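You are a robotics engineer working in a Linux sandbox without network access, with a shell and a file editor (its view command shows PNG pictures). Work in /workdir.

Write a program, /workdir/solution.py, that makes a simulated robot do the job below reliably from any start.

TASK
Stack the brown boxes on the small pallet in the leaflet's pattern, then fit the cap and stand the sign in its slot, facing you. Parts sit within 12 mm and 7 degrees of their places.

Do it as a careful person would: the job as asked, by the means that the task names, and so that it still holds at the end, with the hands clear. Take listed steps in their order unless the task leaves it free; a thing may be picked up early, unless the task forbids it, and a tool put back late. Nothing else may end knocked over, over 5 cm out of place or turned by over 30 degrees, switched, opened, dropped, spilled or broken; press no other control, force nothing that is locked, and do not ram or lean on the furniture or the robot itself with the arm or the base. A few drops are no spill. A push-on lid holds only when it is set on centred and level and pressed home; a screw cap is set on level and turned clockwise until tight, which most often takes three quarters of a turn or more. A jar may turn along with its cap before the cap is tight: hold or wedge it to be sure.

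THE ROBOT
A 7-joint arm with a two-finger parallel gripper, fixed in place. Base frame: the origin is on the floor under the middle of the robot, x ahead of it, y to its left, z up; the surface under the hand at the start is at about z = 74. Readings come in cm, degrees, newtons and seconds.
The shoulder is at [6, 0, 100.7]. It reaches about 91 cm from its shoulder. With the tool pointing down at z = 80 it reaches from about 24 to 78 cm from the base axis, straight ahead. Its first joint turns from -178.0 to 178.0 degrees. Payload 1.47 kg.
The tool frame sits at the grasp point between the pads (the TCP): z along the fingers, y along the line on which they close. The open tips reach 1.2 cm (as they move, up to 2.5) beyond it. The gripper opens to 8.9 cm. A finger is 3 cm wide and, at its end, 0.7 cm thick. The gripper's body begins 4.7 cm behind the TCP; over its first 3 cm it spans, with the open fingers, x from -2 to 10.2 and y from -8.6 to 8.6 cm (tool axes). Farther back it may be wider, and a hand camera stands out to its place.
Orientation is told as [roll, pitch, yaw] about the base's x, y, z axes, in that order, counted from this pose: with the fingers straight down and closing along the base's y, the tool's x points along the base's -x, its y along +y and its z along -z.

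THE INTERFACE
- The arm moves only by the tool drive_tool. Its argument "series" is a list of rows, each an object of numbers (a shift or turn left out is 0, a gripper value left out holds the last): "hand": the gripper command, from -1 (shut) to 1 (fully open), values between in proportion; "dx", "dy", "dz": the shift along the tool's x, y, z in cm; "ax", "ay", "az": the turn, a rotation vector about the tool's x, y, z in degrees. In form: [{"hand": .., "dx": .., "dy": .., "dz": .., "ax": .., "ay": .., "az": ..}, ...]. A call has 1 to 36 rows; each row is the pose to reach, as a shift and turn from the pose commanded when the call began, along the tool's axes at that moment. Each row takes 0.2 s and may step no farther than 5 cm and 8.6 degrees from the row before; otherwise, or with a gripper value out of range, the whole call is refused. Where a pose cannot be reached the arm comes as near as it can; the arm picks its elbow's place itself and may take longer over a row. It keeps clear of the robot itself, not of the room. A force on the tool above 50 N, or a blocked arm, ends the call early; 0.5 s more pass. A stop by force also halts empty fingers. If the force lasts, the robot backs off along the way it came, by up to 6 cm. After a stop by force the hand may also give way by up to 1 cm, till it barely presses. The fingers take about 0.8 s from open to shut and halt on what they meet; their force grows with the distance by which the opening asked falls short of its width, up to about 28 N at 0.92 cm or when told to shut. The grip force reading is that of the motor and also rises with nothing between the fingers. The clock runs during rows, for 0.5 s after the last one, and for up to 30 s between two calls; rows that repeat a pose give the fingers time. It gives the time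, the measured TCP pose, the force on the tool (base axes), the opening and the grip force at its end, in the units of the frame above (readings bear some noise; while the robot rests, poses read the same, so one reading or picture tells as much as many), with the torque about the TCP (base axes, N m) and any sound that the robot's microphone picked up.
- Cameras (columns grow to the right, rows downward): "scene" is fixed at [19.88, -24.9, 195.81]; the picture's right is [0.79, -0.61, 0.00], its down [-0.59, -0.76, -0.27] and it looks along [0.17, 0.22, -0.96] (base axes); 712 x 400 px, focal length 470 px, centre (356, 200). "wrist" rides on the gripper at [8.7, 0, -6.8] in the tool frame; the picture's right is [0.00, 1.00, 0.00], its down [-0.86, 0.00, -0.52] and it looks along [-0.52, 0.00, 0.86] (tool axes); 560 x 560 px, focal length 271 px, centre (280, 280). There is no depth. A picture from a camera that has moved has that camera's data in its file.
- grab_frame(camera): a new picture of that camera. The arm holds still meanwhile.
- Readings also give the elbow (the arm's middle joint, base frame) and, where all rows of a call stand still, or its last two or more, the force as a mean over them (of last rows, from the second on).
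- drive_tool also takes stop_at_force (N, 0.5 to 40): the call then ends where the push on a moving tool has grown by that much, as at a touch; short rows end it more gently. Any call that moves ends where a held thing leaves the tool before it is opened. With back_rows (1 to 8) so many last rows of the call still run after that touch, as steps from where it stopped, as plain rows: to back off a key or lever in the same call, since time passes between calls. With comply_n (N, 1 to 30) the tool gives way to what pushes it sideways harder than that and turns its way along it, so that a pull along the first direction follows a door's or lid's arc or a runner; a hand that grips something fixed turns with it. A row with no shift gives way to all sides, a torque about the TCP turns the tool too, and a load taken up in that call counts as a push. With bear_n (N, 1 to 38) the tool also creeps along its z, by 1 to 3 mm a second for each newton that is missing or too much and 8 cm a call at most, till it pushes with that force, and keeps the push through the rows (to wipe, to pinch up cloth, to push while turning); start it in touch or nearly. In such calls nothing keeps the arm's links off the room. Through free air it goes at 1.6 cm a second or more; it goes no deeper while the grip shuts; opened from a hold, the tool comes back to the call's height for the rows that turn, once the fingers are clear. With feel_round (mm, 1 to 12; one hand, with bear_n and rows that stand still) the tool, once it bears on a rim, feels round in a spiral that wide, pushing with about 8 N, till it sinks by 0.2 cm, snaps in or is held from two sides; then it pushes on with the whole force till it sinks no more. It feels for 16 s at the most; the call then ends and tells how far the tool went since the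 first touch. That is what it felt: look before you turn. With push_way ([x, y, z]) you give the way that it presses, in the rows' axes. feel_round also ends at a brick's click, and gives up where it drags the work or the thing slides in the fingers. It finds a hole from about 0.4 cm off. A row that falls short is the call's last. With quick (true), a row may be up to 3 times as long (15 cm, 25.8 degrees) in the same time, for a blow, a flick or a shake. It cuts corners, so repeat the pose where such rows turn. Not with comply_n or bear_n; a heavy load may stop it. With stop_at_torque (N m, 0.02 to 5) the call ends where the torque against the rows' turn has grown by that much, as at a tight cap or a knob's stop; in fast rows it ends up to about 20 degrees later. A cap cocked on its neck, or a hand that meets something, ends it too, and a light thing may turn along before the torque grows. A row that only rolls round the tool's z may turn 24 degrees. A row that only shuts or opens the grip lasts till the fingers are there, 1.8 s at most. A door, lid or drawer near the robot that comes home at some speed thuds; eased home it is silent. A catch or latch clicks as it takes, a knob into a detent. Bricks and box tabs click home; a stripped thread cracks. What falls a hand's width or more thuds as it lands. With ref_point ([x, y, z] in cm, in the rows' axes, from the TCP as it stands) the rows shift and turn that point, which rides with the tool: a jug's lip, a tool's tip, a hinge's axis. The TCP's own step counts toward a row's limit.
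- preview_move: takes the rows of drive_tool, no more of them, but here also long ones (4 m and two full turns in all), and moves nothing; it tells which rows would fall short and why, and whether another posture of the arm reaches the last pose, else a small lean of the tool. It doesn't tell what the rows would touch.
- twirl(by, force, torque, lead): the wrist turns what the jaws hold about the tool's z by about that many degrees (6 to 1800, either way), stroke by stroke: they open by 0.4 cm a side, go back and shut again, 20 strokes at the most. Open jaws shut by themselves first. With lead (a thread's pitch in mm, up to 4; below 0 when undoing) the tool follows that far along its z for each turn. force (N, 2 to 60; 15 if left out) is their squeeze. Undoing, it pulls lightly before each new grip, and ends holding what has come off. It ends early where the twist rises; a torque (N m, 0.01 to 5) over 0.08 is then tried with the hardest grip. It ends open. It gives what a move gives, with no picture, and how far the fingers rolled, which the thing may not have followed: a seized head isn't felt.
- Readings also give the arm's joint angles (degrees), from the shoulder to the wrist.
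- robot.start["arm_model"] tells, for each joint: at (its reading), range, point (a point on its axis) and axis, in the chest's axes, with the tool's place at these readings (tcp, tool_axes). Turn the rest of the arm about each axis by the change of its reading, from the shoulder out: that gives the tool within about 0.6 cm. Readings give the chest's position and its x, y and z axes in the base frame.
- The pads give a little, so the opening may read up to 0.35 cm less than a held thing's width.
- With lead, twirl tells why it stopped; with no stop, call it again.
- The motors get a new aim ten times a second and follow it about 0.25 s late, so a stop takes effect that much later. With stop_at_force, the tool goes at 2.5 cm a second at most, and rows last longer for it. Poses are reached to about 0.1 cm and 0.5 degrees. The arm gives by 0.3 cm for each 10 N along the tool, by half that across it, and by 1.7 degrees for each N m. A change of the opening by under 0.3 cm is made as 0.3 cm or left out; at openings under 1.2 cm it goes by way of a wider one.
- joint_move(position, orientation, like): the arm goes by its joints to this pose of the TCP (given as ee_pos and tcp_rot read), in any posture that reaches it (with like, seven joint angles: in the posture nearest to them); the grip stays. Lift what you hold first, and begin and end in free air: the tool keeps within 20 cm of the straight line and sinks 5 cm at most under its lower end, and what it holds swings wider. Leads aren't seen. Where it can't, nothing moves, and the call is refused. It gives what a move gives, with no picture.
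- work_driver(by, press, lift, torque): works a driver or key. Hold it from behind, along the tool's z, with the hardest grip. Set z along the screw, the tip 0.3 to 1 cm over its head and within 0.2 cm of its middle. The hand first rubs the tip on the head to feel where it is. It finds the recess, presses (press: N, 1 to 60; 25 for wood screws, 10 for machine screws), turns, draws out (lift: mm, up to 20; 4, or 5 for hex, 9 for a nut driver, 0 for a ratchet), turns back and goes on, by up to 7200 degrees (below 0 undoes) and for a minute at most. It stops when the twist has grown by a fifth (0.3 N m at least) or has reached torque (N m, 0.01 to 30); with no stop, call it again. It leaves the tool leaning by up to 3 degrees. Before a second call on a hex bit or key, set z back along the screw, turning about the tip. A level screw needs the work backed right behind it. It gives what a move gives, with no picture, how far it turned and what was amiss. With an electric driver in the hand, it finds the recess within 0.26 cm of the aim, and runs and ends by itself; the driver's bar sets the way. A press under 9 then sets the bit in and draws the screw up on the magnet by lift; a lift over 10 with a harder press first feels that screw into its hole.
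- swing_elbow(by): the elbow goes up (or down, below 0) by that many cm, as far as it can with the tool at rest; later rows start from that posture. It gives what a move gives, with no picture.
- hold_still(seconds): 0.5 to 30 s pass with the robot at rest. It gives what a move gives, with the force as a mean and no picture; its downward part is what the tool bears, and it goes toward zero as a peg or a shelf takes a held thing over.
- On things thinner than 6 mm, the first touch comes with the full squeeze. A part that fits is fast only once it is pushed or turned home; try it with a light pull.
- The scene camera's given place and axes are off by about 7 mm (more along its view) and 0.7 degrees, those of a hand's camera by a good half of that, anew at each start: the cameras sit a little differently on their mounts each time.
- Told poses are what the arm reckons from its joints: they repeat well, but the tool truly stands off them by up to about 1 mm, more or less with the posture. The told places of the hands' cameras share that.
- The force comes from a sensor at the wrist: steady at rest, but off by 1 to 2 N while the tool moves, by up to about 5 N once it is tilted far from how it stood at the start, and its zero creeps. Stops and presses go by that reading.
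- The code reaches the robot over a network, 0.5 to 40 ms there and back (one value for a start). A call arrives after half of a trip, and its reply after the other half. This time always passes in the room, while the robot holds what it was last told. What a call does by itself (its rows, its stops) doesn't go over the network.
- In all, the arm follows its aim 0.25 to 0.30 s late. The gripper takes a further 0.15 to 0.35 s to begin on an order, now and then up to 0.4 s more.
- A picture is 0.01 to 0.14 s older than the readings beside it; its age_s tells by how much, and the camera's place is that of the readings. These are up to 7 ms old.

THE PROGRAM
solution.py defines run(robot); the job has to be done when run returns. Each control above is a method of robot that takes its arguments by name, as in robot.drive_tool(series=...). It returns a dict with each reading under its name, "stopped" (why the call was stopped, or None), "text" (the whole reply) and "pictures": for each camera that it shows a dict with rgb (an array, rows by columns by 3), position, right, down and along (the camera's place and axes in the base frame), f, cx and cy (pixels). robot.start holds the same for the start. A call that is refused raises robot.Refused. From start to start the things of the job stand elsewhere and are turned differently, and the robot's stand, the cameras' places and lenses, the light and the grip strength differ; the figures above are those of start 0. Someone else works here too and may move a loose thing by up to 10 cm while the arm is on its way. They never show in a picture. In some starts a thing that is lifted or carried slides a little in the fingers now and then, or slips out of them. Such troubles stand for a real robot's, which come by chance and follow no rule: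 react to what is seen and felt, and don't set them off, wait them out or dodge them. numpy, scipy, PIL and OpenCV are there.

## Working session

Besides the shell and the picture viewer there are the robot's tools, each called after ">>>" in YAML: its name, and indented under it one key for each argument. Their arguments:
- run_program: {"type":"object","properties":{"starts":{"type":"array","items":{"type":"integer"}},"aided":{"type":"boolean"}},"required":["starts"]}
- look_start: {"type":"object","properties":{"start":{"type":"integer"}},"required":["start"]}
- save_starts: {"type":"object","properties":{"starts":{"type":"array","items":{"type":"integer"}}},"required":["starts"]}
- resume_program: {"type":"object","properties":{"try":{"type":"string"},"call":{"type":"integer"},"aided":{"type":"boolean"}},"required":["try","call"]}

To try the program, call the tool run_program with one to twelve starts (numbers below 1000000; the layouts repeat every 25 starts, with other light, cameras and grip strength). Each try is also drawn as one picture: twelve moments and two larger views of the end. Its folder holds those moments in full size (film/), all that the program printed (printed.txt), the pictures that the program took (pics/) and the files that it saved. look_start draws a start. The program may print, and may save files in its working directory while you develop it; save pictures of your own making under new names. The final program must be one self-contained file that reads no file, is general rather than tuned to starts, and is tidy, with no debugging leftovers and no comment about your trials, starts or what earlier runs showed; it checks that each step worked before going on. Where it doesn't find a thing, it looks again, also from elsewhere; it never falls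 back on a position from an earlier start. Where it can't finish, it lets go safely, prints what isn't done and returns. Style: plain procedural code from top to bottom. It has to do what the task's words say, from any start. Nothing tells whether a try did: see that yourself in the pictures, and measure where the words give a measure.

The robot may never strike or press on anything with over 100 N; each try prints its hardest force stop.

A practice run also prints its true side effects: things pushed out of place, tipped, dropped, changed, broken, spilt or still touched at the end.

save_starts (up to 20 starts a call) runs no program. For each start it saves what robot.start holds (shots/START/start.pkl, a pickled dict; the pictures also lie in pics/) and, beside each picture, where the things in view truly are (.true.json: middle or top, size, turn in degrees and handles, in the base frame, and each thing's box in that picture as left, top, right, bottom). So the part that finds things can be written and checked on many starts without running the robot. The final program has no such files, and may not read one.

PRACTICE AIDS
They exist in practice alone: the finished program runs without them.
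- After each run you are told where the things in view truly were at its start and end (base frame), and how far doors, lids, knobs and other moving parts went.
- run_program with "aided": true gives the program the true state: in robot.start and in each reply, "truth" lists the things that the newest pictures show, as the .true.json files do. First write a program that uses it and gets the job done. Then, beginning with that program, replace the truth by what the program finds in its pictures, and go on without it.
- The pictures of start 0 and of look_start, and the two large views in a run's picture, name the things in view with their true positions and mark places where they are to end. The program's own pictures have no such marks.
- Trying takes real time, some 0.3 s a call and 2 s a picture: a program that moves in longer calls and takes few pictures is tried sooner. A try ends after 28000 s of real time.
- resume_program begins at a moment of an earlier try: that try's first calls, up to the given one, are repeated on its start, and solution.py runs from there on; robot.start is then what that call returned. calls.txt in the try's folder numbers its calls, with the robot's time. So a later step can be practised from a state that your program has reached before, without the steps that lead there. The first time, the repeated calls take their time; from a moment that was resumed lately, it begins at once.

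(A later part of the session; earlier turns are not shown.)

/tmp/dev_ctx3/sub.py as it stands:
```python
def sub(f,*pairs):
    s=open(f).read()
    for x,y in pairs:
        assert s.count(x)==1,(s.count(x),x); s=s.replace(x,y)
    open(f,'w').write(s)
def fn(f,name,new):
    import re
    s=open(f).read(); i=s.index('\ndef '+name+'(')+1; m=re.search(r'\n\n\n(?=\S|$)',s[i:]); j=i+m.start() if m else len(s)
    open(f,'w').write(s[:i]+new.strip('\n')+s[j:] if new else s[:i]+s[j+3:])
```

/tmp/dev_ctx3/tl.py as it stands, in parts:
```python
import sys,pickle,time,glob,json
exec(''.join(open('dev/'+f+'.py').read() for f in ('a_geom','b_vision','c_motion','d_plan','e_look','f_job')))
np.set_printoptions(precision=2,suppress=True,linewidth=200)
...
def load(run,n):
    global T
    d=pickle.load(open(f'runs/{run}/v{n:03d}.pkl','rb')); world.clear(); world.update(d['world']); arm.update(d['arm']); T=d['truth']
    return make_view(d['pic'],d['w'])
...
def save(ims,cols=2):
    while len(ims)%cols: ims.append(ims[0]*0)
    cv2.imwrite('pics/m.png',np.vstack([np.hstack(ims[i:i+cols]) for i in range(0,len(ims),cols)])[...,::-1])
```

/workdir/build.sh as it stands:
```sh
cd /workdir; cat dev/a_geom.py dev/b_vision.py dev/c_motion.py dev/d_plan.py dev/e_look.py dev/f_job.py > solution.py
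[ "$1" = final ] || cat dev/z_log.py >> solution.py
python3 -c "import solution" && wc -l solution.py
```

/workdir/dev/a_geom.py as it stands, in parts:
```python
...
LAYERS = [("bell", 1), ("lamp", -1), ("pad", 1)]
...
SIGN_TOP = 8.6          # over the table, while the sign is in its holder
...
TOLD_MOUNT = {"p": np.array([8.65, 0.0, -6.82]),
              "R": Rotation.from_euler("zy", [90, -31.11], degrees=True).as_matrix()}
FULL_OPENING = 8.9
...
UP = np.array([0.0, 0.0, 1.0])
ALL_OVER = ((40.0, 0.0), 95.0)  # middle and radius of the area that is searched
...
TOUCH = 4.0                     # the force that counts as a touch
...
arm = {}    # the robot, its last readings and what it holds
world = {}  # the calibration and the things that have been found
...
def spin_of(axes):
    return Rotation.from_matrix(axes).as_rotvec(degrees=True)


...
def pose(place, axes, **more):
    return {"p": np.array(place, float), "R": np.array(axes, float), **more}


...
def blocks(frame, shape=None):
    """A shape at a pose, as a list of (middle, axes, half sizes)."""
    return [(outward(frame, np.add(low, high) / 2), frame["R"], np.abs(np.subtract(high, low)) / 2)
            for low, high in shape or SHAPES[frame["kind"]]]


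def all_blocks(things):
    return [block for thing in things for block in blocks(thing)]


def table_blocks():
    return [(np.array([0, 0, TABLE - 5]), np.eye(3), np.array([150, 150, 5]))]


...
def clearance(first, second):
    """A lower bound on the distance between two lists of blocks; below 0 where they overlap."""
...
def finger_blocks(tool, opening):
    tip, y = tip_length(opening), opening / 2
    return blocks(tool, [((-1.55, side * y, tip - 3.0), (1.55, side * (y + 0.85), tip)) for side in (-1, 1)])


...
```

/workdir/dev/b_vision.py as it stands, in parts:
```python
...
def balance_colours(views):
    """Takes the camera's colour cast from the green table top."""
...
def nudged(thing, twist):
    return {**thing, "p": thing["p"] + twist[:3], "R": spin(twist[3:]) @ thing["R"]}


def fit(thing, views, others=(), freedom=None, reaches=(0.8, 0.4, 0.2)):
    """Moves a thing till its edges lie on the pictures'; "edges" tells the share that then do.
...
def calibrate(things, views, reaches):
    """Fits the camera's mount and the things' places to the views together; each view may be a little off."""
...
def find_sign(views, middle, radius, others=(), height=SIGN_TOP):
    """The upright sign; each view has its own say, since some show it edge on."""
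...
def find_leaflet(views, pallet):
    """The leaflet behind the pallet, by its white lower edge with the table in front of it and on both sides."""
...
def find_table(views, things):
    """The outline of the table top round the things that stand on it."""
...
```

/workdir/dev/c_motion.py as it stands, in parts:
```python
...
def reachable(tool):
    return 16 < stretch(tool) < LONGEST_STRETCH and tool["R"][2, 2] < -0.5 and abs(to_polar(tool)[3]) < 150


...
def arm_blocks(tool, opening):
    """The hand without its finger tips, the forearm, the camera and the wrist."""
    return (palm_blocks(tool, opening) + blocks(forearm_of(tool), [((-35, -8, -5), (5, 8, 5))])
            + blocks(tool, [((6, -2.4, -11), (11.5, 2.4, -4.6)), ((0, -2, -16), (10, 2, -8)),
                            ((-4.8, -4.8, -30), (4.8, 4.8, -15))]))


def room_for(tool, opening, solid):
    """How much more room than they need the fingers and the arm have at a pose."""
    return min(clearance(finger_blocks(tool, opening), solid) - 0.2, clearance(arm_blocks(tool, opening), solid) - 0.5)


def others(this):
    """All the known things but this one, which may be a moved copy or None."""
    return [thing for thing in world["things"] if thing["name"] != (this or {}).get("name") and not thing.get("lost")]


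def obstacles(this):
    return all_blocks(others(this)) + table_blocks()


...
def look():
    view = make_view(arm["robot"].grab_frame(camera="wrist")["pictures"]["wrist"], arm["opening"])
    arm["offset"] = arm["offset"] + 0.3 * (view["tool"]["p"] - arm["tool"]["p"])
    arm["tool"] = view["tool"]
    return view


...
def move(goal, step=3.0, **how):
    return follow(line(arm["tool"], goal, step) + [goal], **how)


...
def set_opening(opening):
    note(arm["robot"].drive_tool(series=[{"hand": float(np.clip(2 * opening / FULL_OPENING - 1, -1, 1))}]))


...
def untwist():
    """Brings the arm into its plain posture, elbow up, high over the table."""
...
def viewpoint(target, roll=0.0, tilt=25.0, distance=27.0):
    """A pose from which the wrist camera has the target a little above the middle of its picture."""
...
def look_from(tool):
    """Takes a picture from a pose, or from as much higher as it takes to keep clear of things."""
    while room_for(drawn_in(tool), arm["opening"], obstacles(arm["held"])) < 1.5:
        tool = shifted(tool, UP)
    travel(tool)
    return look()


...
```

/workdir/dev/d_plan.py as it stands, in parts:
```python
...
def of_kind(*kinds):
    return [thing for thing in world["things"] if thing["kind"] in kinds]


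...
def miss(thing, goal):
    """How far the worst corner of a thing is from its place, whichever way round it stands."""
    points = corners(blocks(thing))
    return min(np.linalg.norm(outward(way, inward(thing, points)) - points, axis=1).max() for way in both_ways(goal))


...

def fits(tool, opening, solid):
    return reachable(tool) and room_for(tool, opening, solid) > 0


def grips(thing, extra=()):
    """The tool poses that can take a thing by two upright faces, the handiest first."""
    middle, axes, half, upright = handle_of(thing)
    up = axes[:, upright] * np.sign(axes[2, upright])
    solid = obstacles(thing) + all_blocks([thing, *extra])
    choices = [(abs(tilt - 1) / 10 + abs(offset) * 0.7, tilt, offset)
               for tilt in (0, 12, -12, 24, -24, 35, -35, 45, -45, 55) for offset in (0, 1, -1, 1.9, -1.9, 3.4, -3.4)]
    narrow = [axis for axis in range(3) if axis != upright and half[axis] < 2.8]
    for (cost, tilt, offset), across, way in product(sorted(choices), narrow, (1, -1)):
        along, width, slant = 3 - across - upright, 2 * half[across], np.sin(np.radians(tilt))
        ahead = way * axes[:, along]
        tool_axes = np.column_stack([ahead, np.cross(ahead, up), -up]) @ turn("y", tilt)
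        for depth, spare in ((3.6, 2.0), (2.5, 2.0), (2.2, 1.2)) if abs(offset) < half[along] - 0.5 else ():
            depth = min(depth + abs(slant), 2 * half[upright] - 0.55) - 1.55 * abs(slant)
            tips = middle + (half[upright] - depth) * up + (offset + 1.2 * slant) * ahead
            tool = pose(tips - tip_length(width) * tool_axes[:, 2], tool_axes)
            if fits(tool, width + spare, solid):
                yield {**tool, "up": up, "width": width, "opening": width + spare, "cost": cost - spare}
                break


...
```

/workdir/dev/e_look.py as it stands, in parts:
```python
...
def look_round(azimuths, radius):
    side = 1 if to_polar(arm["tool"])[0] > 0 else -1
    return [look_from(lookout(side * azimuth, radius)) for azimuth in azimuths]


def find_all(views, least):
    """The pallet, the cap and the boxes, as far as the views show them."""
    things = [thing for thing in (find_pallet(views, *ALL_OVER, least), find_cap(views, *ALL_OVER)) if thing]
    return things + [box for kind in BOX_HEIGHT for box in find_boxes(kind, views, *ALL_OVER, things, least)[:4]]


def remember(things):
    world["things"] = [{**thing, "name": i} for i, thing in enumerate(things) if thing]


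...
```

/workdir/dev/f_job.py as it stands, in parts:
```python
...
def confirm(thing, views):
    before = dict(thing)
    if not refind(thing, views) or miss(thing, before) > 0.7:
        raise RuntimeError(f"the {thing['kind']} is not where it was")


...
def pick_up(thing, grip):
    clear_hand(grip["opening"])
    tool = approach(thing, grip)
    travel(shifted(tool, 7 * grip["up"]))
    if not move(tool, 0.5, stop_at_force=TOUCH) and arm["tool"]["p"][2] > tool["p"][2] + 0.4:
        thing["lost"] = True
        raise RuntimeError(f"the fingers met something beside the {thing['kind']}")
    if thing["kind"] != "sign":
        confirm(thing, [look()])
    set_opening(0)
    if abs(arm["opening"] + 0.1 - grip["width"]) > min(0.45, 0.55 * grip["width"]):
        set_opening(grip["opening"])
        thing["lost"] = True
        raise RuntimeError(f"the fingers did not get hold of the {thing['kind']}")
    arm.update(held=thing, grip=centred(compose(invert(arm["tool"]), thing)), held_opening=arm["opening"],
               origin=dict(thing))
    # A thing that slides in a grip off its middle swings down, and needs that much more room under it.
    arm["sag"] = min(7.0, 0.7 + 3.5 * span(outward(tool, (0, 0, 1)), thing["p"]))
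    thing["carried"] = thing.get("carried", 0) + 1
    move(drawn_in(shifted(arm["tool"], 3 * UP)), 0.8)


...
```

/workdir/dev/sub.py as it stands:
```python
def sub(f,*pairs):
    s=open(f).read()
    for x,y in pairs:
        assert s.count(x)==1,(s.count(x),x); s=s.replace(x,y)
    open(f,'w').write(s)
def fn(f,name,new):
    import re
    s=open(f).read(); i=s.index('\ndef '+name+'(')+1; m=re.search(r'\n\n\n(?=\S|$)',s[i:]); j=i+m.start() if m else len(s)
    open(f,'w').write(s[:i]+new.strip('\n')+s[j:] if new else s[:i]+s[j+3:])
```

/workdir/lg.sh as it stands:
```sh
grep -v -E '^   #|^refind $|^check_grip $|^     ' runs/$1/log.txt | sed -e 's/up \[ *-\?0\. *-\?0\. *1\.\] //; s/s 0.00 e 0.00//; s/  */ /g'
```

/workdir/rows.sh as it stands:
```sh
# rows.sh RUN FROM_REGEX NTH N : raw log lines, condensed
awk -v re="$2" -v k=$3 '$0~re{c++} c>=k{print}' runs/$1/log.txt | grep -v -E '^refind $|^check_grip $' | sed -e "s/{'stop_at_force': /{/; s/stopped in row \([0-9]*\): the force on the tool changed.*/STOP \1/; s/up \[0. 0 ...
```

```bash
cd /workdir && cat > t.py <<'E'
exec(open('dev/tl.py').read())
cv2.setNumThreads(1)
rng=np.random.default_rng(int(sys.argv[1]))
def agree(th,v): return fit(th[0],[v],th[1:],np.zeros((1,6)),(0.3,))['edges']
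for r in sys.argv[2:]:
  r='018_start'+r
  vs=[load(r,n) for n in range(1,11)]; load(r,12); good=world['mount']
  if r.endswith('212'): good=nudged(TOLD_MOUNT,np.array([-.35,-.34,.51,.79,-.19,-.09]))
  print(r,good['p']-TOLD_MOUNT['p'],spin_of(good['R']@TOLD_MOUNT['R'].T))
  views,close=vs[:7],vs[7:]
  for k in range(3):
    d=rng.normal(size=6)*np.array([.45,.45,.55,.7,.7,.7])
    world.update(mount=nudged(good,d),things=[]); m0=world['mount']
    th0=find_all(views,0.35); out=[]
    if not th0 or th0[0]['kind']!='pallet': print('  ',d,'no pallet',len(th0)); continue
    for sched in ((0.8,.4,.2),(1.8,1.8,1.2,.8,.4,.2)):
        th=[dict(t) for t in th0]; world['mount']=m0
        calibrate(th,vs,sched); out.append((round(float(abs(world['mount']['p']-good['p']).max()),2),np.array([agree(th,v) for v in close])))
    print('  ',d,len(th0),'%.2f'%th0[0]['score'],*out,flush=True)
E
export OMP_NUM_THREADS=1; (python3 t.py 1 212 209 214 216 218 > /tmp/a.txt &  python3 t.py 2 220 221 222 223 224 > /tmp/b.txt; wait); cat /tmp/a.txt /tmp/b.txt | sed 's/array//g; s/  */ /g'; sh rows.sh 018_start221 '^pick_up lamp8' 1 14;  sh lg.sh 018_start221 | grep -E 'lamp8|cap1' | cut -c1-150
```

```text
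018_start212 [-0.35 -0.34 0.51] [ 0.79 -0.19 -0.09]
 [ 0.16 0.37 0.18 -0.91 0.63 0.31] 14 0.68 (0.7, ([0. , 0.69, 0.61])) (0.01, ([0.98, 0.98, 0.98]))
 [-0.24 0.26 0.2 0.21 0.02 0.38] 14 0.92 (0.01, ([0.98, 0.98, 0.98])) (0.01, ([0.98, 0.98, 0.98]))
 [-0.33 -0.07 -0.27 0.42 0.03 -0.2 ] 14 0.94 (0.01, ([0.98, 0.98, 0.98])) (0.01, ([0.98, 0.98, 0.98]))
018_start209 [-0.16 -0.15 -0.06] [-0.41 -0.17 0.05]
 [-0.35 -0.12 0. -0.19 0.91 0.7 ] 13 0.46 (0.01, ([0.96, 0.94, 0.94])) (0.01, ([0.96, 0.94, 0.94]))
 [-1.22 -0.85 -0.1 -0.3 0.15 0.15] 14 0.57 (0.08, ([0.68, 0.81, 0.74])) (0.01, ([0.84, 0.82, 0.83]))
 [ 0.95 -0.5 -0.21 1.43 0.45 0.46] no pallet 11
018_start214 [-0.3 -0.07 -0.09] [-0.07 -0.25 -0.09]
 [-0.23 -0.74 0.09 0.08 -0.86 -0.48] 14 0.80 (0.15, ([0.21, 0.94, 0.85])) (0.0, ([0.94, 0.97, 0.98]))
 [-0.03 -0.43 -0.05 0.07 0.02 -0.35] 14 0.96 (0.0, ([0.94, 0.97, 0.98])) (0.0, ([0.94, 0.97, 0.98]))
 [ 0.27 0.4 0.18 -0.57 0.51 -0.35] 13 0.39 (0.43, ([0. , 0.95, 0.79])) (0.01, ([0.94, 0.97, 0.98]))
018_start216 [ 0.23 0.08 -0.19] [-0.19 0.12 -0.54]
 [ 0.4 -0.48 0.5 -0.01 -0.87 -0.22] 14 0.97 (0.0, ([0.96, 0.98, 0.97])) (0.0, ([0.96, 0.98, 0.97]))
 [ 0.02 0.12 -0.54 -0.78 0.14 -0.33] 13 0.52 (0.01, ([0.97, 0.98, 0.97])) (0.0, ([0.96, 0.98, 0.97]))
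 [ 0.11 0.34 -0.91 0.18 0.86 -0.21] 14 0.75 (0.0, ([0.96, 0.98, 0.97])) (0.0, ([0.96, 0.98, 0.97]))
018_start218 [ 0.05 0.13 -0.54] [-0.39 0. 0.29]
 [-0.36 0.34 0.14 0.63 -0.24 -1.04] no pallet 12
 [-0.05 -0.2 0.43 0.14 -1.14 -0.84] 14 0.61 (0.0, ([0.95, 0.98, 0.98])) (0.0, ([0.95, 0.98, 0.98]))
 [ 0.4 0.31 -0.35 -0. 0.31 0.33] 14 0.97 (0.0, ([0.95, 0.98, 0.98])) (0.0, ([0.95, 0.98, 0.98]))
018_start220 [-0.27 0.35 -0.25] [-0.01 0.65 0.06]
 [ 0.09 -0.24 -0.23 -1.71 1.26 0.8 ] 14 0.75 (0.66, ([0. , 0.67, 0.77])) (0.0, ([0.97, 0.95, 0.96]))
 [-0.15 0.35 0.15 -0.39 0.68 -0.22] 14 0.50 (0.56, ([0. , 0.79, 0.77])) (0.0, ([0.97, 0.95, 0.96]))
 [-0.15 -0.36 0.25 -0.07 0.38 -0.43] 14 0.76 (0.0, ([0.97, 0.95, 0.96])) (0.0, ([0.97, 0.95, 0.96]))
018_start221 [ 0.09 0.1 -0.75] [-0.12 -0.23 0.03]
 [ 0.06 -0.4 0.46 0.13 0.23 0.29] 14 0.55 (0.08, ([0.89, 0.95, 0.45])) (0.0, ([0.95, 0.95, 0.98]))
 [-0.45 0.35 1.13 -1.15 -1.21 -1.05] no pallet 9
 [0.38 0.06 0.59 0.51 0.15 0.2 ] 14 0.70 (0.21, ([0.37, 0.96, 0.14])) (0.0, ([0.95, 0.95, 0.98]))
018_start222 [-0.52 0.18 0.04] [ 0.06 -0.32 -0.28]
 [-0.08 0.39 -0.62 -0.3 0.17 1.26] 14 0.48 (0.01, ([0.83, 0.82, 0.81])) (0.01, ([0.83, 0.82, 0.81]))
 [-0.34 -0.49 -0.31 0.68 -0.16 0.93] 12 0.41 (0.62, ([0. , 0.7 , 0.65])) (0.0, ([0.83, 0.82, 0.81]))
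 [-0.84 0.51 0.57 -0.99 0.11 0.85] 14 0.75 (0.37, ([0.79, 0.94, 0.05])) (0.0, ([0.98, 0.96, 0.98]))
018_start223 [ 0.08 -0.2 0.36] [-0.17 0.34 0.32]
 [ 0.04 0.45 1.31 0.19 -0.2 -0.54] 12 0.53 (0.01, ([0.96, 0.98, 0.97])) (0.01, ([0.96, 0.98, 0.97]))
 [ 0.29 -0.09 -0.1 -0.07 0.45 -0.75] 14 0.48 (0.0, ([0.96, 0.98, 0.97])) (0.0, ([0.96, 0.98, 0.97]))
 [-0.69 -1.1 0.66 0.05 1.06 -0.01] 13 0.57 (1.03, ([0.77, 0.67, 0. ])) (0.0, ([0.96, 0.98, 0.97]))
018_start224 [ 0.57 -0.08 -0.13] [-0.25 0.22 0.11]
 [-0.33 0.22 -0.04 -0.88 -0.62 1.24] 13 0.40 (0.03, ([0.96, 0.94, 0.92])) (0.01, ([0.96, 0.94, 0.93]))
 [ 0.16 0.19 -0.15 -0.48 0.62 -0.07] 14 0.71 (0.39, ([0.01, 0.94, 0.74])) (0.0, ([0.96, 0.94, 0.93]))
 [-0.34 -0.06 -0.5 0.13 0.79 -0.59] 14 0.56 (0.0, ([0.96, 0.94, 0.93])) (0.0, ([0.96, 0.94, 0.93]))
pick_up lamp8 [ 70.81 -14.13 76.1 ] 4.6 s 0.98 e 0.99 grip [ 3.4 -0. 0.76] [16.04 0. -0. 0. ] open 7.0
 # 162 1 [52.65, -11.17, 111.67] [0.0, 10.0, 166.6] F [-0.3, 0.7, 0.3] w 6.98 [-12 -8 -1 103 0 74 0] el 130 
 # 163 17 [74.05, -13.93, 86.78] [0.1, 0.1, -175.6] F [-0.7, 0.4, 0.2] w 6.98 [-12 54 0 52 0 74 -16] el 114 
 # 164 pic 43
refind -> True lamp8 [ 70.89 -14.03 76.1 ] 4.7 s 0.92 e 0.89 moved [0.08 0.1 0. ] miss 0.14 
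 # 165 6 [74.13, -13.71, 83.97] [0.0, -0.1, -175.2] F [-0.4, 0.6, 0.1] w 6.98 [-12 55 1 54 -1 70 -16] el 113 
 # 166 16 {4.0} [74.19, -13.77, 77.59] [0.1, -0.1, -175.2] F [-0.2, 0.2, 1.0] w 6.98 [-12 60 0 57 -1 63 -16] el 111 STOP 15
TROUBLE the fingers met something beside the lamp
search lamp8 [ 70.89 -14.03 76.1 ] 4.7 s 0.92 e 0.89
 # 167 3 [74.21, -13.79, 83.6] [0.0, 0.0, -175.2] F [-0.4, 0.4, 0.5] w 6.98 [-12 56 1 54 0 70 -16] el 113 
 # 168 1 [74.21, -13.79, 83.61] [0.0, 0.0, -175.2] F [-0.5, 0.7, 0.2] w 8.89 [-12 56 1 54 0 70 -16] el 113 
 # 169 27 [67.5, -20.44, 103.74] [-0.1, -12.1, 77.7] F [-0.5, 0.6, 0.2] w 8.89 [-19 45 -10 40 19 97 78] el 118 
 # 170 pic 44
 # 171 20 [65.62, -12.94, 104.16] [0.1, 14.9, 167.6] F [-0.5, 0.3, 0.0] w 8.89 [-11 14 -1 91 0 60 0] el 128 
drag lamp8 [ 69.79 -13.98 76.1 ] 4.5 s 0.83 e 0.92
refind -> True lamp8 [ 69.67 -14.06 76.1 ] 4.5 s 0.98 e 0.98 moved [-0.13 -0.08 0. ] miss 0.15 
refind -> True lamp8 [ 70.81 -14.13 76.1 ] 4.6 s 0.98 e 0.99 moved [-0.3 -0.04 0. ] miss 0.30 
pick_up lamp8 [ 70.81 -14.13 76.1 ] 4.6 s 0.98 e 0.99 grip [ 3.4 -0. 0.76] [16.04 0. -0. 0. ] open 7.0
refind -> True lamp8 [ 70.89 -14.03 76.1 ] 4.7 s 0.92 e 0.89 moved [0.08 0.1 0. ] miss 0.14 
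search lamp8 [ 70.89 -14.03 76.1 ] 4.7 s 0.92 e 0.89
refind -> True cap1 [ 67.05 -28.17 76.4 ] 95.4 s 0.56 e 0.94 moved [ 0.01 -0.08 0. ] miss 0.08 
search -> lamp8 [ 70.93 -14.03 76.1 ] 4.7 s 0.91 e 0.97 
pick_up lamp8 [ 70.93 -14.03 76.1 ] 4.7 s 0.91 e 0.97 grip [3.4 0. 0.76] [16.05 0. -0. 0. ] open 7.0
refind -> True lamp8 [ 70.84 -14.05 76.1 ] 4.7 s 0.91 e 0.88 moved [-0.09 -0.02 0. ] miss 0.09 
search lamp8 [ 70.84 -14.05 76.1 ] 4.7 s 0.91 e 0.88
refind -> True cap1 [ 67.08 -28.17 76.4 ] 95.3 s 0.55 e 0.94 moved [0.04 0. 0. ] miss 0.05 
search -> lamp8 [ 70.94 -14.02 76.1 ] 4.7 s 0.91 e 0.97 
pick_up lamp8 [ 70.94 -14.02 76.1 ] 4.7 s 0.91 e 0.97 grip [ 3.4 -0. 0.76] [16.06 0. -0. 0. ] open 7.0
refind -> True lamp8 [ 70.85 -14.04 76.1 ] 4.7 s 0.93 e 0.91 moved [-0.09 -0.02 0. ] miss 0.09 
search lamp8 [ 70.85 -14.04 76.1 ] 4.7 s 0.93 e 0.91
refind -> True cap1 [ 67.14 -28.21 76.4 ] 95.2 s 0.58 e 0.96 moved [ 0.05 -0.05 0. ] miss 0.10 
search -> lamp8 [ 70.94 -14.04 76.1 ] 4.7 s 0.92 e 0.97 
pick_up lamp8 [ 70.94 -14.04 76.1 ] 4.7 s 0.92 e 0.97 grip [ 3.4 -0. 0.76] [16.05 0. -0. 0. ] open 7.0
refind -> True lamp8 [ 70.87 -14.02 76.1 ] 4.6 s 0.92 e 0.90 moved [-0.06 0.02 0. ] miss 0.07 
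refind -> True lamp8 [ 70.86 -14.04 76.1 ] 4.7 s 0.86 e 0.95 moved [-0.02 -0.02 0. ] miss 0.03 
refind -> True lamp8 [54.67 2.45 84.3 ] -89.9 s 0.97 e 0.99 moved [ 0.01 -0.19 0. ] miss 0.19 
refind -> True lamp8 [54.74 2.53 84.3 ] -89.9 s 0.98 e 1.00 moved [0.07 0.08 0. ] miss 0.11 
pick_up cap1 [ 67.14 -28.21 76.4 ] 95.2 s 0.58 e 0.96 grip [0. 0. 3.04] [-60.05 0. -0. 0. ] open 4.5
refind -> True cap1 [ 67.05 -28.19 76.4 ] 95.2 s 0.96 e 0.97 moved [-0.09 0.02 0. ] miss 0.09 
refind -> True cap1 [ 67.04 -28.18 76.4 ] 95.2 s 0.90 e 0.86 moved [-0.02 0.01 0. ] miss 0.02 
refind -> True cap1 [60.53 -0.03 89.8 ] -89.8 s 0.98 e 0.99 moved [ 0.12 -0.07 0. ] miss 0.18 
refind -> True cap1 [60.53 -0.02 89.8 ] -89.7 s 0.98 e 1.00 moved [-0.01 0.01 0. ] miss 0.02 
```

```bash
cd /workdir && for k in 2 3 4; do sh rows.sh 018_start221 '^pick_up lamp8' $k 9 | tail -4; done; sh rows.sh 018_start221 '^drag lamp8' 1 14; sed -n '166,167p' runs/018_start221/calls.txt | cut -c1-400; grep -n 'pic' runs/018_start221/log.txt | sed -n '58,60p'
cat > t.py <<'E'
exec(open('dev/tl.py').read())
r='018_start221'
vs=[load(r,n) for n in (43,44,46,59)]
for t in world['things']:
    print(t['kind'],t['p'],'%.2f %.2f'%(clearance(finger_blocks(arm['tool'],7),blocks(t)),clearance(arm_blocks(arm['tool'],7),blocks(t))))
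save([(v['rgb']-8).clip(0,255).astype(np.uint8) for v in vs],2)
E
python3 t.py | grep -v '5.00 5.00'
```

```text
 # 180 6 [74.19, -13.82, 83.9] [-0.1, 0.0, -175.3] F [-0.3, 0.7, -0.2] w 6.98 [-10 56 -2 54 2 70 -17] el 113 
 # 181 16 {4.0} [74.13, -13.76, 77.59] [0.0, 0.0, -175.4] F [-1.1, 0.5, 1.1] w 6.98 [-10 60 -2 58 2 63 -17] el 111 STOP 15
TROUBLE the fingers met something beside the lamp
search lamp8 [ 70.84 -14.05 76.1 ] 4.7 s 0.91 e 0.88
 # 195 6 [74.12, -13.78, 83.87] [-0.1, -0.2, -175.3] F [-0.7, 0.7, 0.3] w 6.98 [ -9 56 -4 54 4 70 -18] el 113 
 # 196 16 {4.0} [74.2, -13.82, 77.57] [-0.2, 0.1, -175.3] F [-0.5, 0.8, 0.2] w 6.98 [-10 60 -4 58 4 63 -18] el 111 STOP 15
TROUBLE the fingers met something beside the lamp
search lamp8 [ 70.85 -14.04 76.1 ] 4.7 s 0.93 e 0.91
 # 210 6 [74.11, -13.73, 83.76] [0.0, -0.2, -175.2] F [-0.4, 0.7, 0.2] w 6.98 [ -9 56 -5 54 4 70 -18] el 113 
 # 211 15 {4.0} [74.19, -13.73, 76.97] [-0.1, 0.3, -175.3] F [-0.6, 0.9, 0.5] w 6.98 [ -9 60 -4 58 4 62 -18] el 111 
 # 212 pic 59
refind -> True lamp8 [ 70.86 -14.04 76.1 ] 4.7 s 0.86 e 0.95 moved [-0.02 -0.02 0. ] miss 0.03 
drag lamp8 [ 69.79 -13.98 76.1 ] 4.5 s 0.83 e 0.92
 # 148 1 [57.56, -5.59, 95.12] [-0.1, 0.4, -180.0] F [-0.4, 0.1, 0.5] w 8.89 [ 39 14 -50 108 12 63 -15] el 128 
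 # 149 14 [69.01, -15.41, 90.83] [0.2, 44.8, -172.0] F [-0.3, -0.1, 0.2] w 8.89 [ 11 24 -28 111 84 24 -92] el 126 
 # 150 pic 41
refind -> True lamp8 [ 69.67 -14.06 76.1 ] 4.5 s 0.98 e 0.98 moved [-0.13 -0.08 0. ] miss 0.15 
 # 151 1 [69.02, -15.42, 90.85] [0.2, 44.8, -172.0] F [-0.2, 0.3, 0.1] w 0.0 [ 11 24 -28 111 84 24 -92] el 126 
 # 152 19 {4.0} [68.88, -15.55, 81.99] [0.0, 45.2, -172.2] F [-0.6, 0.4, -0.1] w 0.0 [ 7 34 -24 108 105 25 -112] el 122 
 # 153 15 {3} [68.85, -15.5, 80.96] [0.0, 45.2, -172.7] F [-0.5, 0.1, 1.3] w 0.0 [ 7 36 -24 108 107 25 -114] el 122 STOP 11
 # 154 5 {'bear_n': 4} [70.29, -15.53, 80.93] [0.0, 45.2, -172.6] F [-2.2, 0.8, 4.0] w 0.0 [ 7 38 -23 105 106 25 -111] el 121 
 # 155 4 [70.36, -15.56, 90.67] [0.0, 45.2, -172.6] F [-0.5, 0.4, 0.1] w 0.0 [ 10 26 -27 108 85 23 -92] el 125 
 # 156 1 [70.4, -15.54, 90.67] [0.0, 45.2, -172.6] F [-0.4, 0.2, 0.1] w 8.89 [ 10 26 -26 108 85 23 -92] el 125 
 # 157 pic 42
refind -> True lamp8 [ 70.81 -14.13 76.1 ] 4.6 s 0.98 e 0.99 moved [-0.3 -0.04 0. ] miss 0.30 
 # 158 3 [70.4, -15.52, 96.71] [0.0, 45.2, -172.6] F [-0.3, 0.3, 0.0] w 8.89 [ 13 20 -30 108 71 25 -78] el 127 
166 322.5 s drive_tool
167 323.7 s drive_tool
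306:   # 185 pic 49
308:   # 187 pic 50
310:   # 189 pic 51
pallet [60.26  0.04 77.  ] 1.74 2.49
cap [ 67.14 -28.21  76.4 ] 0.68 1.70
bell [65.98  2.71 79.6 ] 5.00 4.40
bell [62.97 -5.58 79.6 ] 3.93 2.08
lamp [65.97 -2.56 84.3 ] 4.10 1.47
lamp [ 70.87 -14.02  76.1 ] 0.97 0.98
leaflet [ 83.04 -25.62  74.  ] 5.00 1.48
```

View /workdir/pics/m.png

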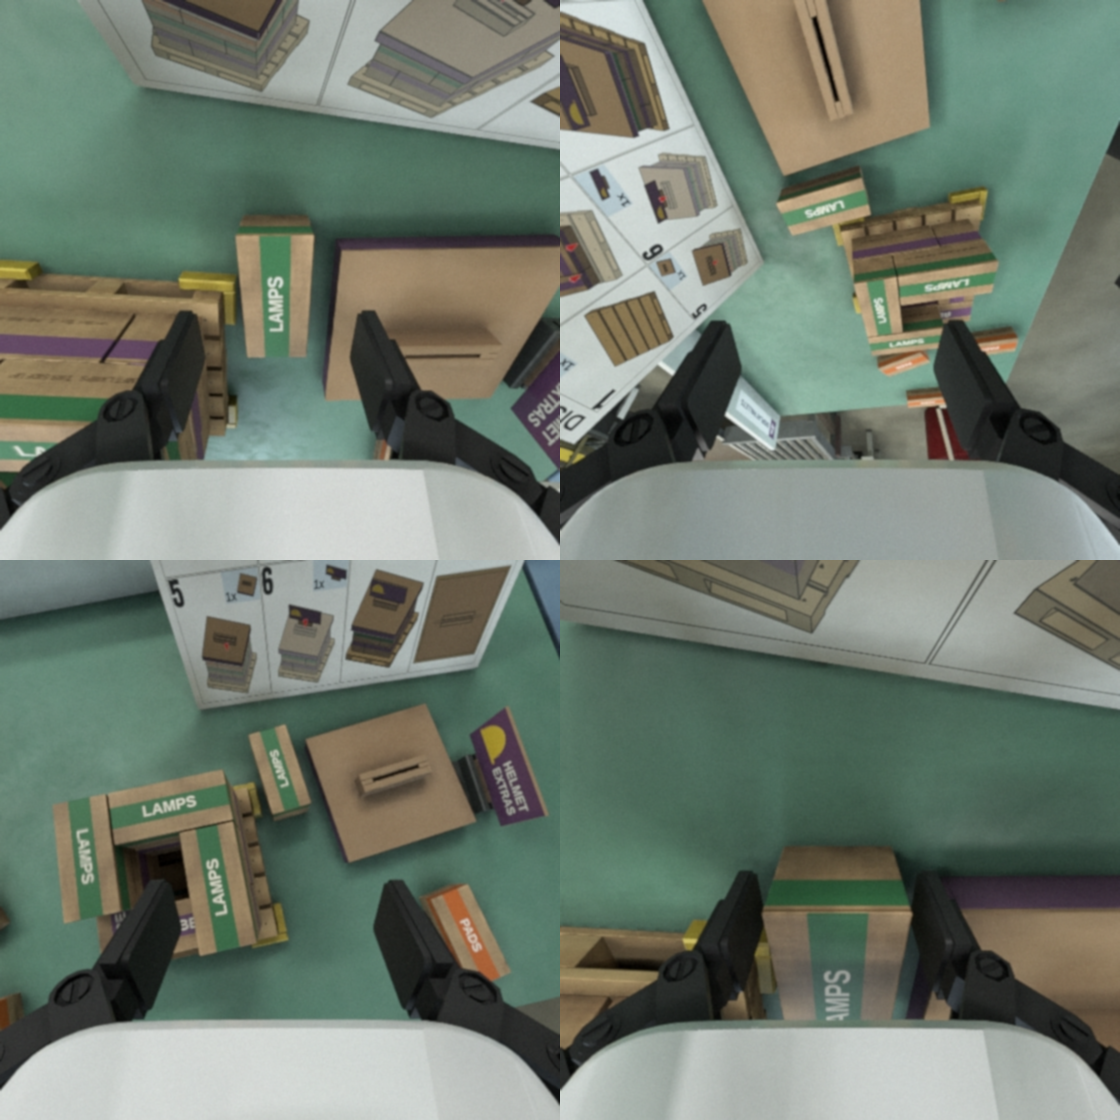

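```bash
cd /workdir && cat > e.py <<'E'
exec(open('dev/sub.py').read())
A,B,C,D,L,F=['dev/'+n+'.py' for n in ('a_geom','b_vision','c_motion','d_plan','e_look','f_job')]
fn(L,'survey','''
def calibrate_on_pallet(views):
    """Calibrates the wrist camera by looking at the pallet from three sides; gives those views if they then agree."""
    calibrate(find_all(views, 0.35), views, (1.2, 0.8, 0.4))
    remember(find_all(views, 0.35))
    if not of_kind("pallet"):
        return []
    pallet = of_kind("pallet")[0]
    close = [look_from(viewpoint(pallet["p"], roll, tilt)) for roll, tilt in ((-120, 0), (0, 25), (120, 10))]
    for _ in range(3):
        calibrate(world["things"], views + close, (1.8, 1.8, 1.2, 0.8, 0.4, 0.2))
        if all(miss(fit(pallet, [view], others(pallet), reaches=(1.8, 0.8, 0.3)), pallet) < 0.25 for view in close):
            return close
    return []


def survey():
    """Finds everything on the table, looking round again from elsewhere while something is missing."""
    set_opening(FULL_OPENING)
    untwist()
    views = []
    for widest, count, radius in ((72, 7, 48), (88, 6, 58), (80, 5, 38)):
        views += look_round(np.linspace(widest, -widest, count), radius)
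        balance_colours(views)
        close = calibrate_on_pallet(views)
        if not close:
            continue
        things = find_all(views, 0.55)
        calibrate(things, views + close, (0.3, 0.2))
        sign = find_sign(views, *ALL_OVER, things) or find_sign(views + close, *ALL_OVER, things)
        if sign and len(things) == 2 + 4 * len(LAYERS):
            things += [sign, pose(sign["p"] - SIGN_TOP * UP, sign["R"], kind="holder")]
            world["outline"] = find_table(views, things)
            remember(things + [find_leaflet(views, things[0])])
            return
    raise RuntimeError("not all of the things were found")
''')
sub(D,('''def fits(tool, opening, solid):
    return reachable(tool) and room_for(tool, opening, solid) > 0''','''def fits(tool, opening, solid, room=0.0):
    return reachable(tool) and room_for(tool, opening, solid) > room'''),
('''            if fits(tool, width + spare, solid):
                yield {**tool, "up": up, "width": width, "opening": width + spare, "cost": cost - spare}''','''            if fits(tool, width + spare, solid, thing.get("more room", 0)):
                yield {**tool, "up": up, "width": width, "depth": depth, "opening": width + spare, "cost": cost - spare}'''))
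sub(F,('''    if not move(tool, 0.5, stop_at_force=TOUCH) and arm["tool"]["p"][2] > tool["p"][2] + 0.4:
        thing["lost"] = True
        raise RuntimeError(f"the fingers met something beside the {thing['kind']}")
    if thing["kind"] != "sign":
        confirm(thing, [look()])
''','''    touched = not move(tool, 0.5, stop_at_force=TOUCH)
    if thing["kind"] != "sign":
        confirm(thing, [look()])
    if touched and arm["tool"]["p"][2] - tool["p"][2] > max(0.4, grip["depth"] - 2.0):
        thing.update({"lost": True, "more room": min(1.0, thing.get("more room", 0) + 0.5)})
        raise RuntimeError(f"the fingers met something beside the {thing['kind']}")
'''),
('''    thing["carried"] = thing.get("carried", 0) + 1
''','''    thing.update({"carried": thing.get("carried", 0) + 1, "more room": 0})
'''))
E
python3 e.py; sh build.sh
cat > t.py <<'E'
exec(open('dev/tl.py').read())
cv2.setNumThreads(1)
rng=np.random.default_rng(int(sys.argv[1]))
for r in sys.argv[2:]:
  r='018_start'+r
  vs=[load(r,n) for n in range(1,11)]; load(r,12); good=world['mount']
  if r.endswith('212'): good=nudged(TOLD_MOUNT,np.array([-.35,-.34,.51,.79,-.19,-.09]))
  views,close=vs[:7],vs[7:]; out=[]
  for k in range(3):
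    d=rng.normal(size=6)*np.array([.45,.45,.55,.7,.7,.7])*1.2
    world.update(mount=nudged(good,d),things=[]); it=iter(close); look_from=lambda t:next(it)
    ok=calibrate_on_pallet(views); p=(of_kind('pallet') or [0])[0]
    out.append((len(ok),len(world['things']),round(float(abs(world['mount']['p']-good['p']).max()),2),p and round(float(max(miss(fit(p, [v], others(p), reaches=(1.8, 0.8, 0.3)), p) for v in close)),2)))
  print(r,out,flush=True)
E
export OMP_NUM_THREADS=1; (python3 t.py 1 212 209 214 216 218 > /tmp/a.txt &  python3 t.py 2 220 221 222 223 224 > /tmp/b.txt; wait); cat /tmp/a.txt /tmp/b.txt
```

```text
1611 solution.py
018_start212 [(3, 14, 0.01, 0.02), (3, 14, 0.01, 0.02), (3, 14, 0.01, 0.02)]
018_start209 [(3, 14, 0.0, 0.05), (3, 14, 0.0, 0.05), (3, 14, 0.0, 0.05)]
018_start214 [(3, 14, 0.0, 0.02), (3, 14, 0.0, 0.02), (3, 14, 0.0, 0.02)]
018_start216 [(3, 14, 0.0, 0.02), (3, 14, 0.0, 0.02), (3, 14, 0.0, 0.02)]
018_start218 [(3, 14, 0.0, 0.03), (3, 14, 0.0, 0.03), (3, 14, 0.0, 0.03)]
018_start220 [(3, 14, 0.0, 0.02), (3, 14, 0.0, 0.02), (3, 14, 0.0, 0.02)]
018_start221 [(3, 14, 0.0, 0.03), (3, 14, 0.0, 0.03), (3, 14, 0.0, 0.03)]
018_start222 [(3, 14, 0.0, 0.04), (3, 14, 0.0, 0.04), (3, 14, 0.0, 0.04)]
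018_start223 [(3, 14, 0.0, 0.04), (3, 14, 0.0, 0.04), (3, 14, 0.0, 0.04)]
018_start224 [(3, 14, 0.0, 0.05), (3, 14, 0.0, 0.05), (3, 14, 0.0, 0.05)]
```

```bash
cd /workdir && cat > e.py <<'E'
exec(open('dev/sub.py').read())
A,B,C,D,L,F=['dev/'+n+'.py' for n in ('a_geom','b_vision','c_motion','d_plan','e_look','f_job')]
sub(D,('''def fits(tool, opening, solid, room=0.0):
    return reachable(tool) and room_for(tool, opening, solid) > room''','''def fits(tool, opening, solid):
    return reachable(tool) and room_for(tool, opening, solid) > 0'''),
('''            if fits(tool, width + spare, solid, thing.get("more room", 0)):
                yield {**tool, "up": up, "width": width, "depth": depth, "opening": width + spare, "cost": cost - spare}''','''            if fits(tool, width + spare, solid):
                yield dict(tool, up=up, width=width, depth=depth, opening=width + spare, cost=cost - spare)'''),
('''    solid = obstacles(thing) + all_blocks([thing, *extra])
''','''    solid = [(*block[:2], block[2] + thing.get("more room", 0)) for block in all_blocks(others(thing))]
    solid += table_blocks() + all_blocks([thing, *extra])
'''))
E
python3 e.py; sh build.sh
```

```text
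1612 solution.py
```

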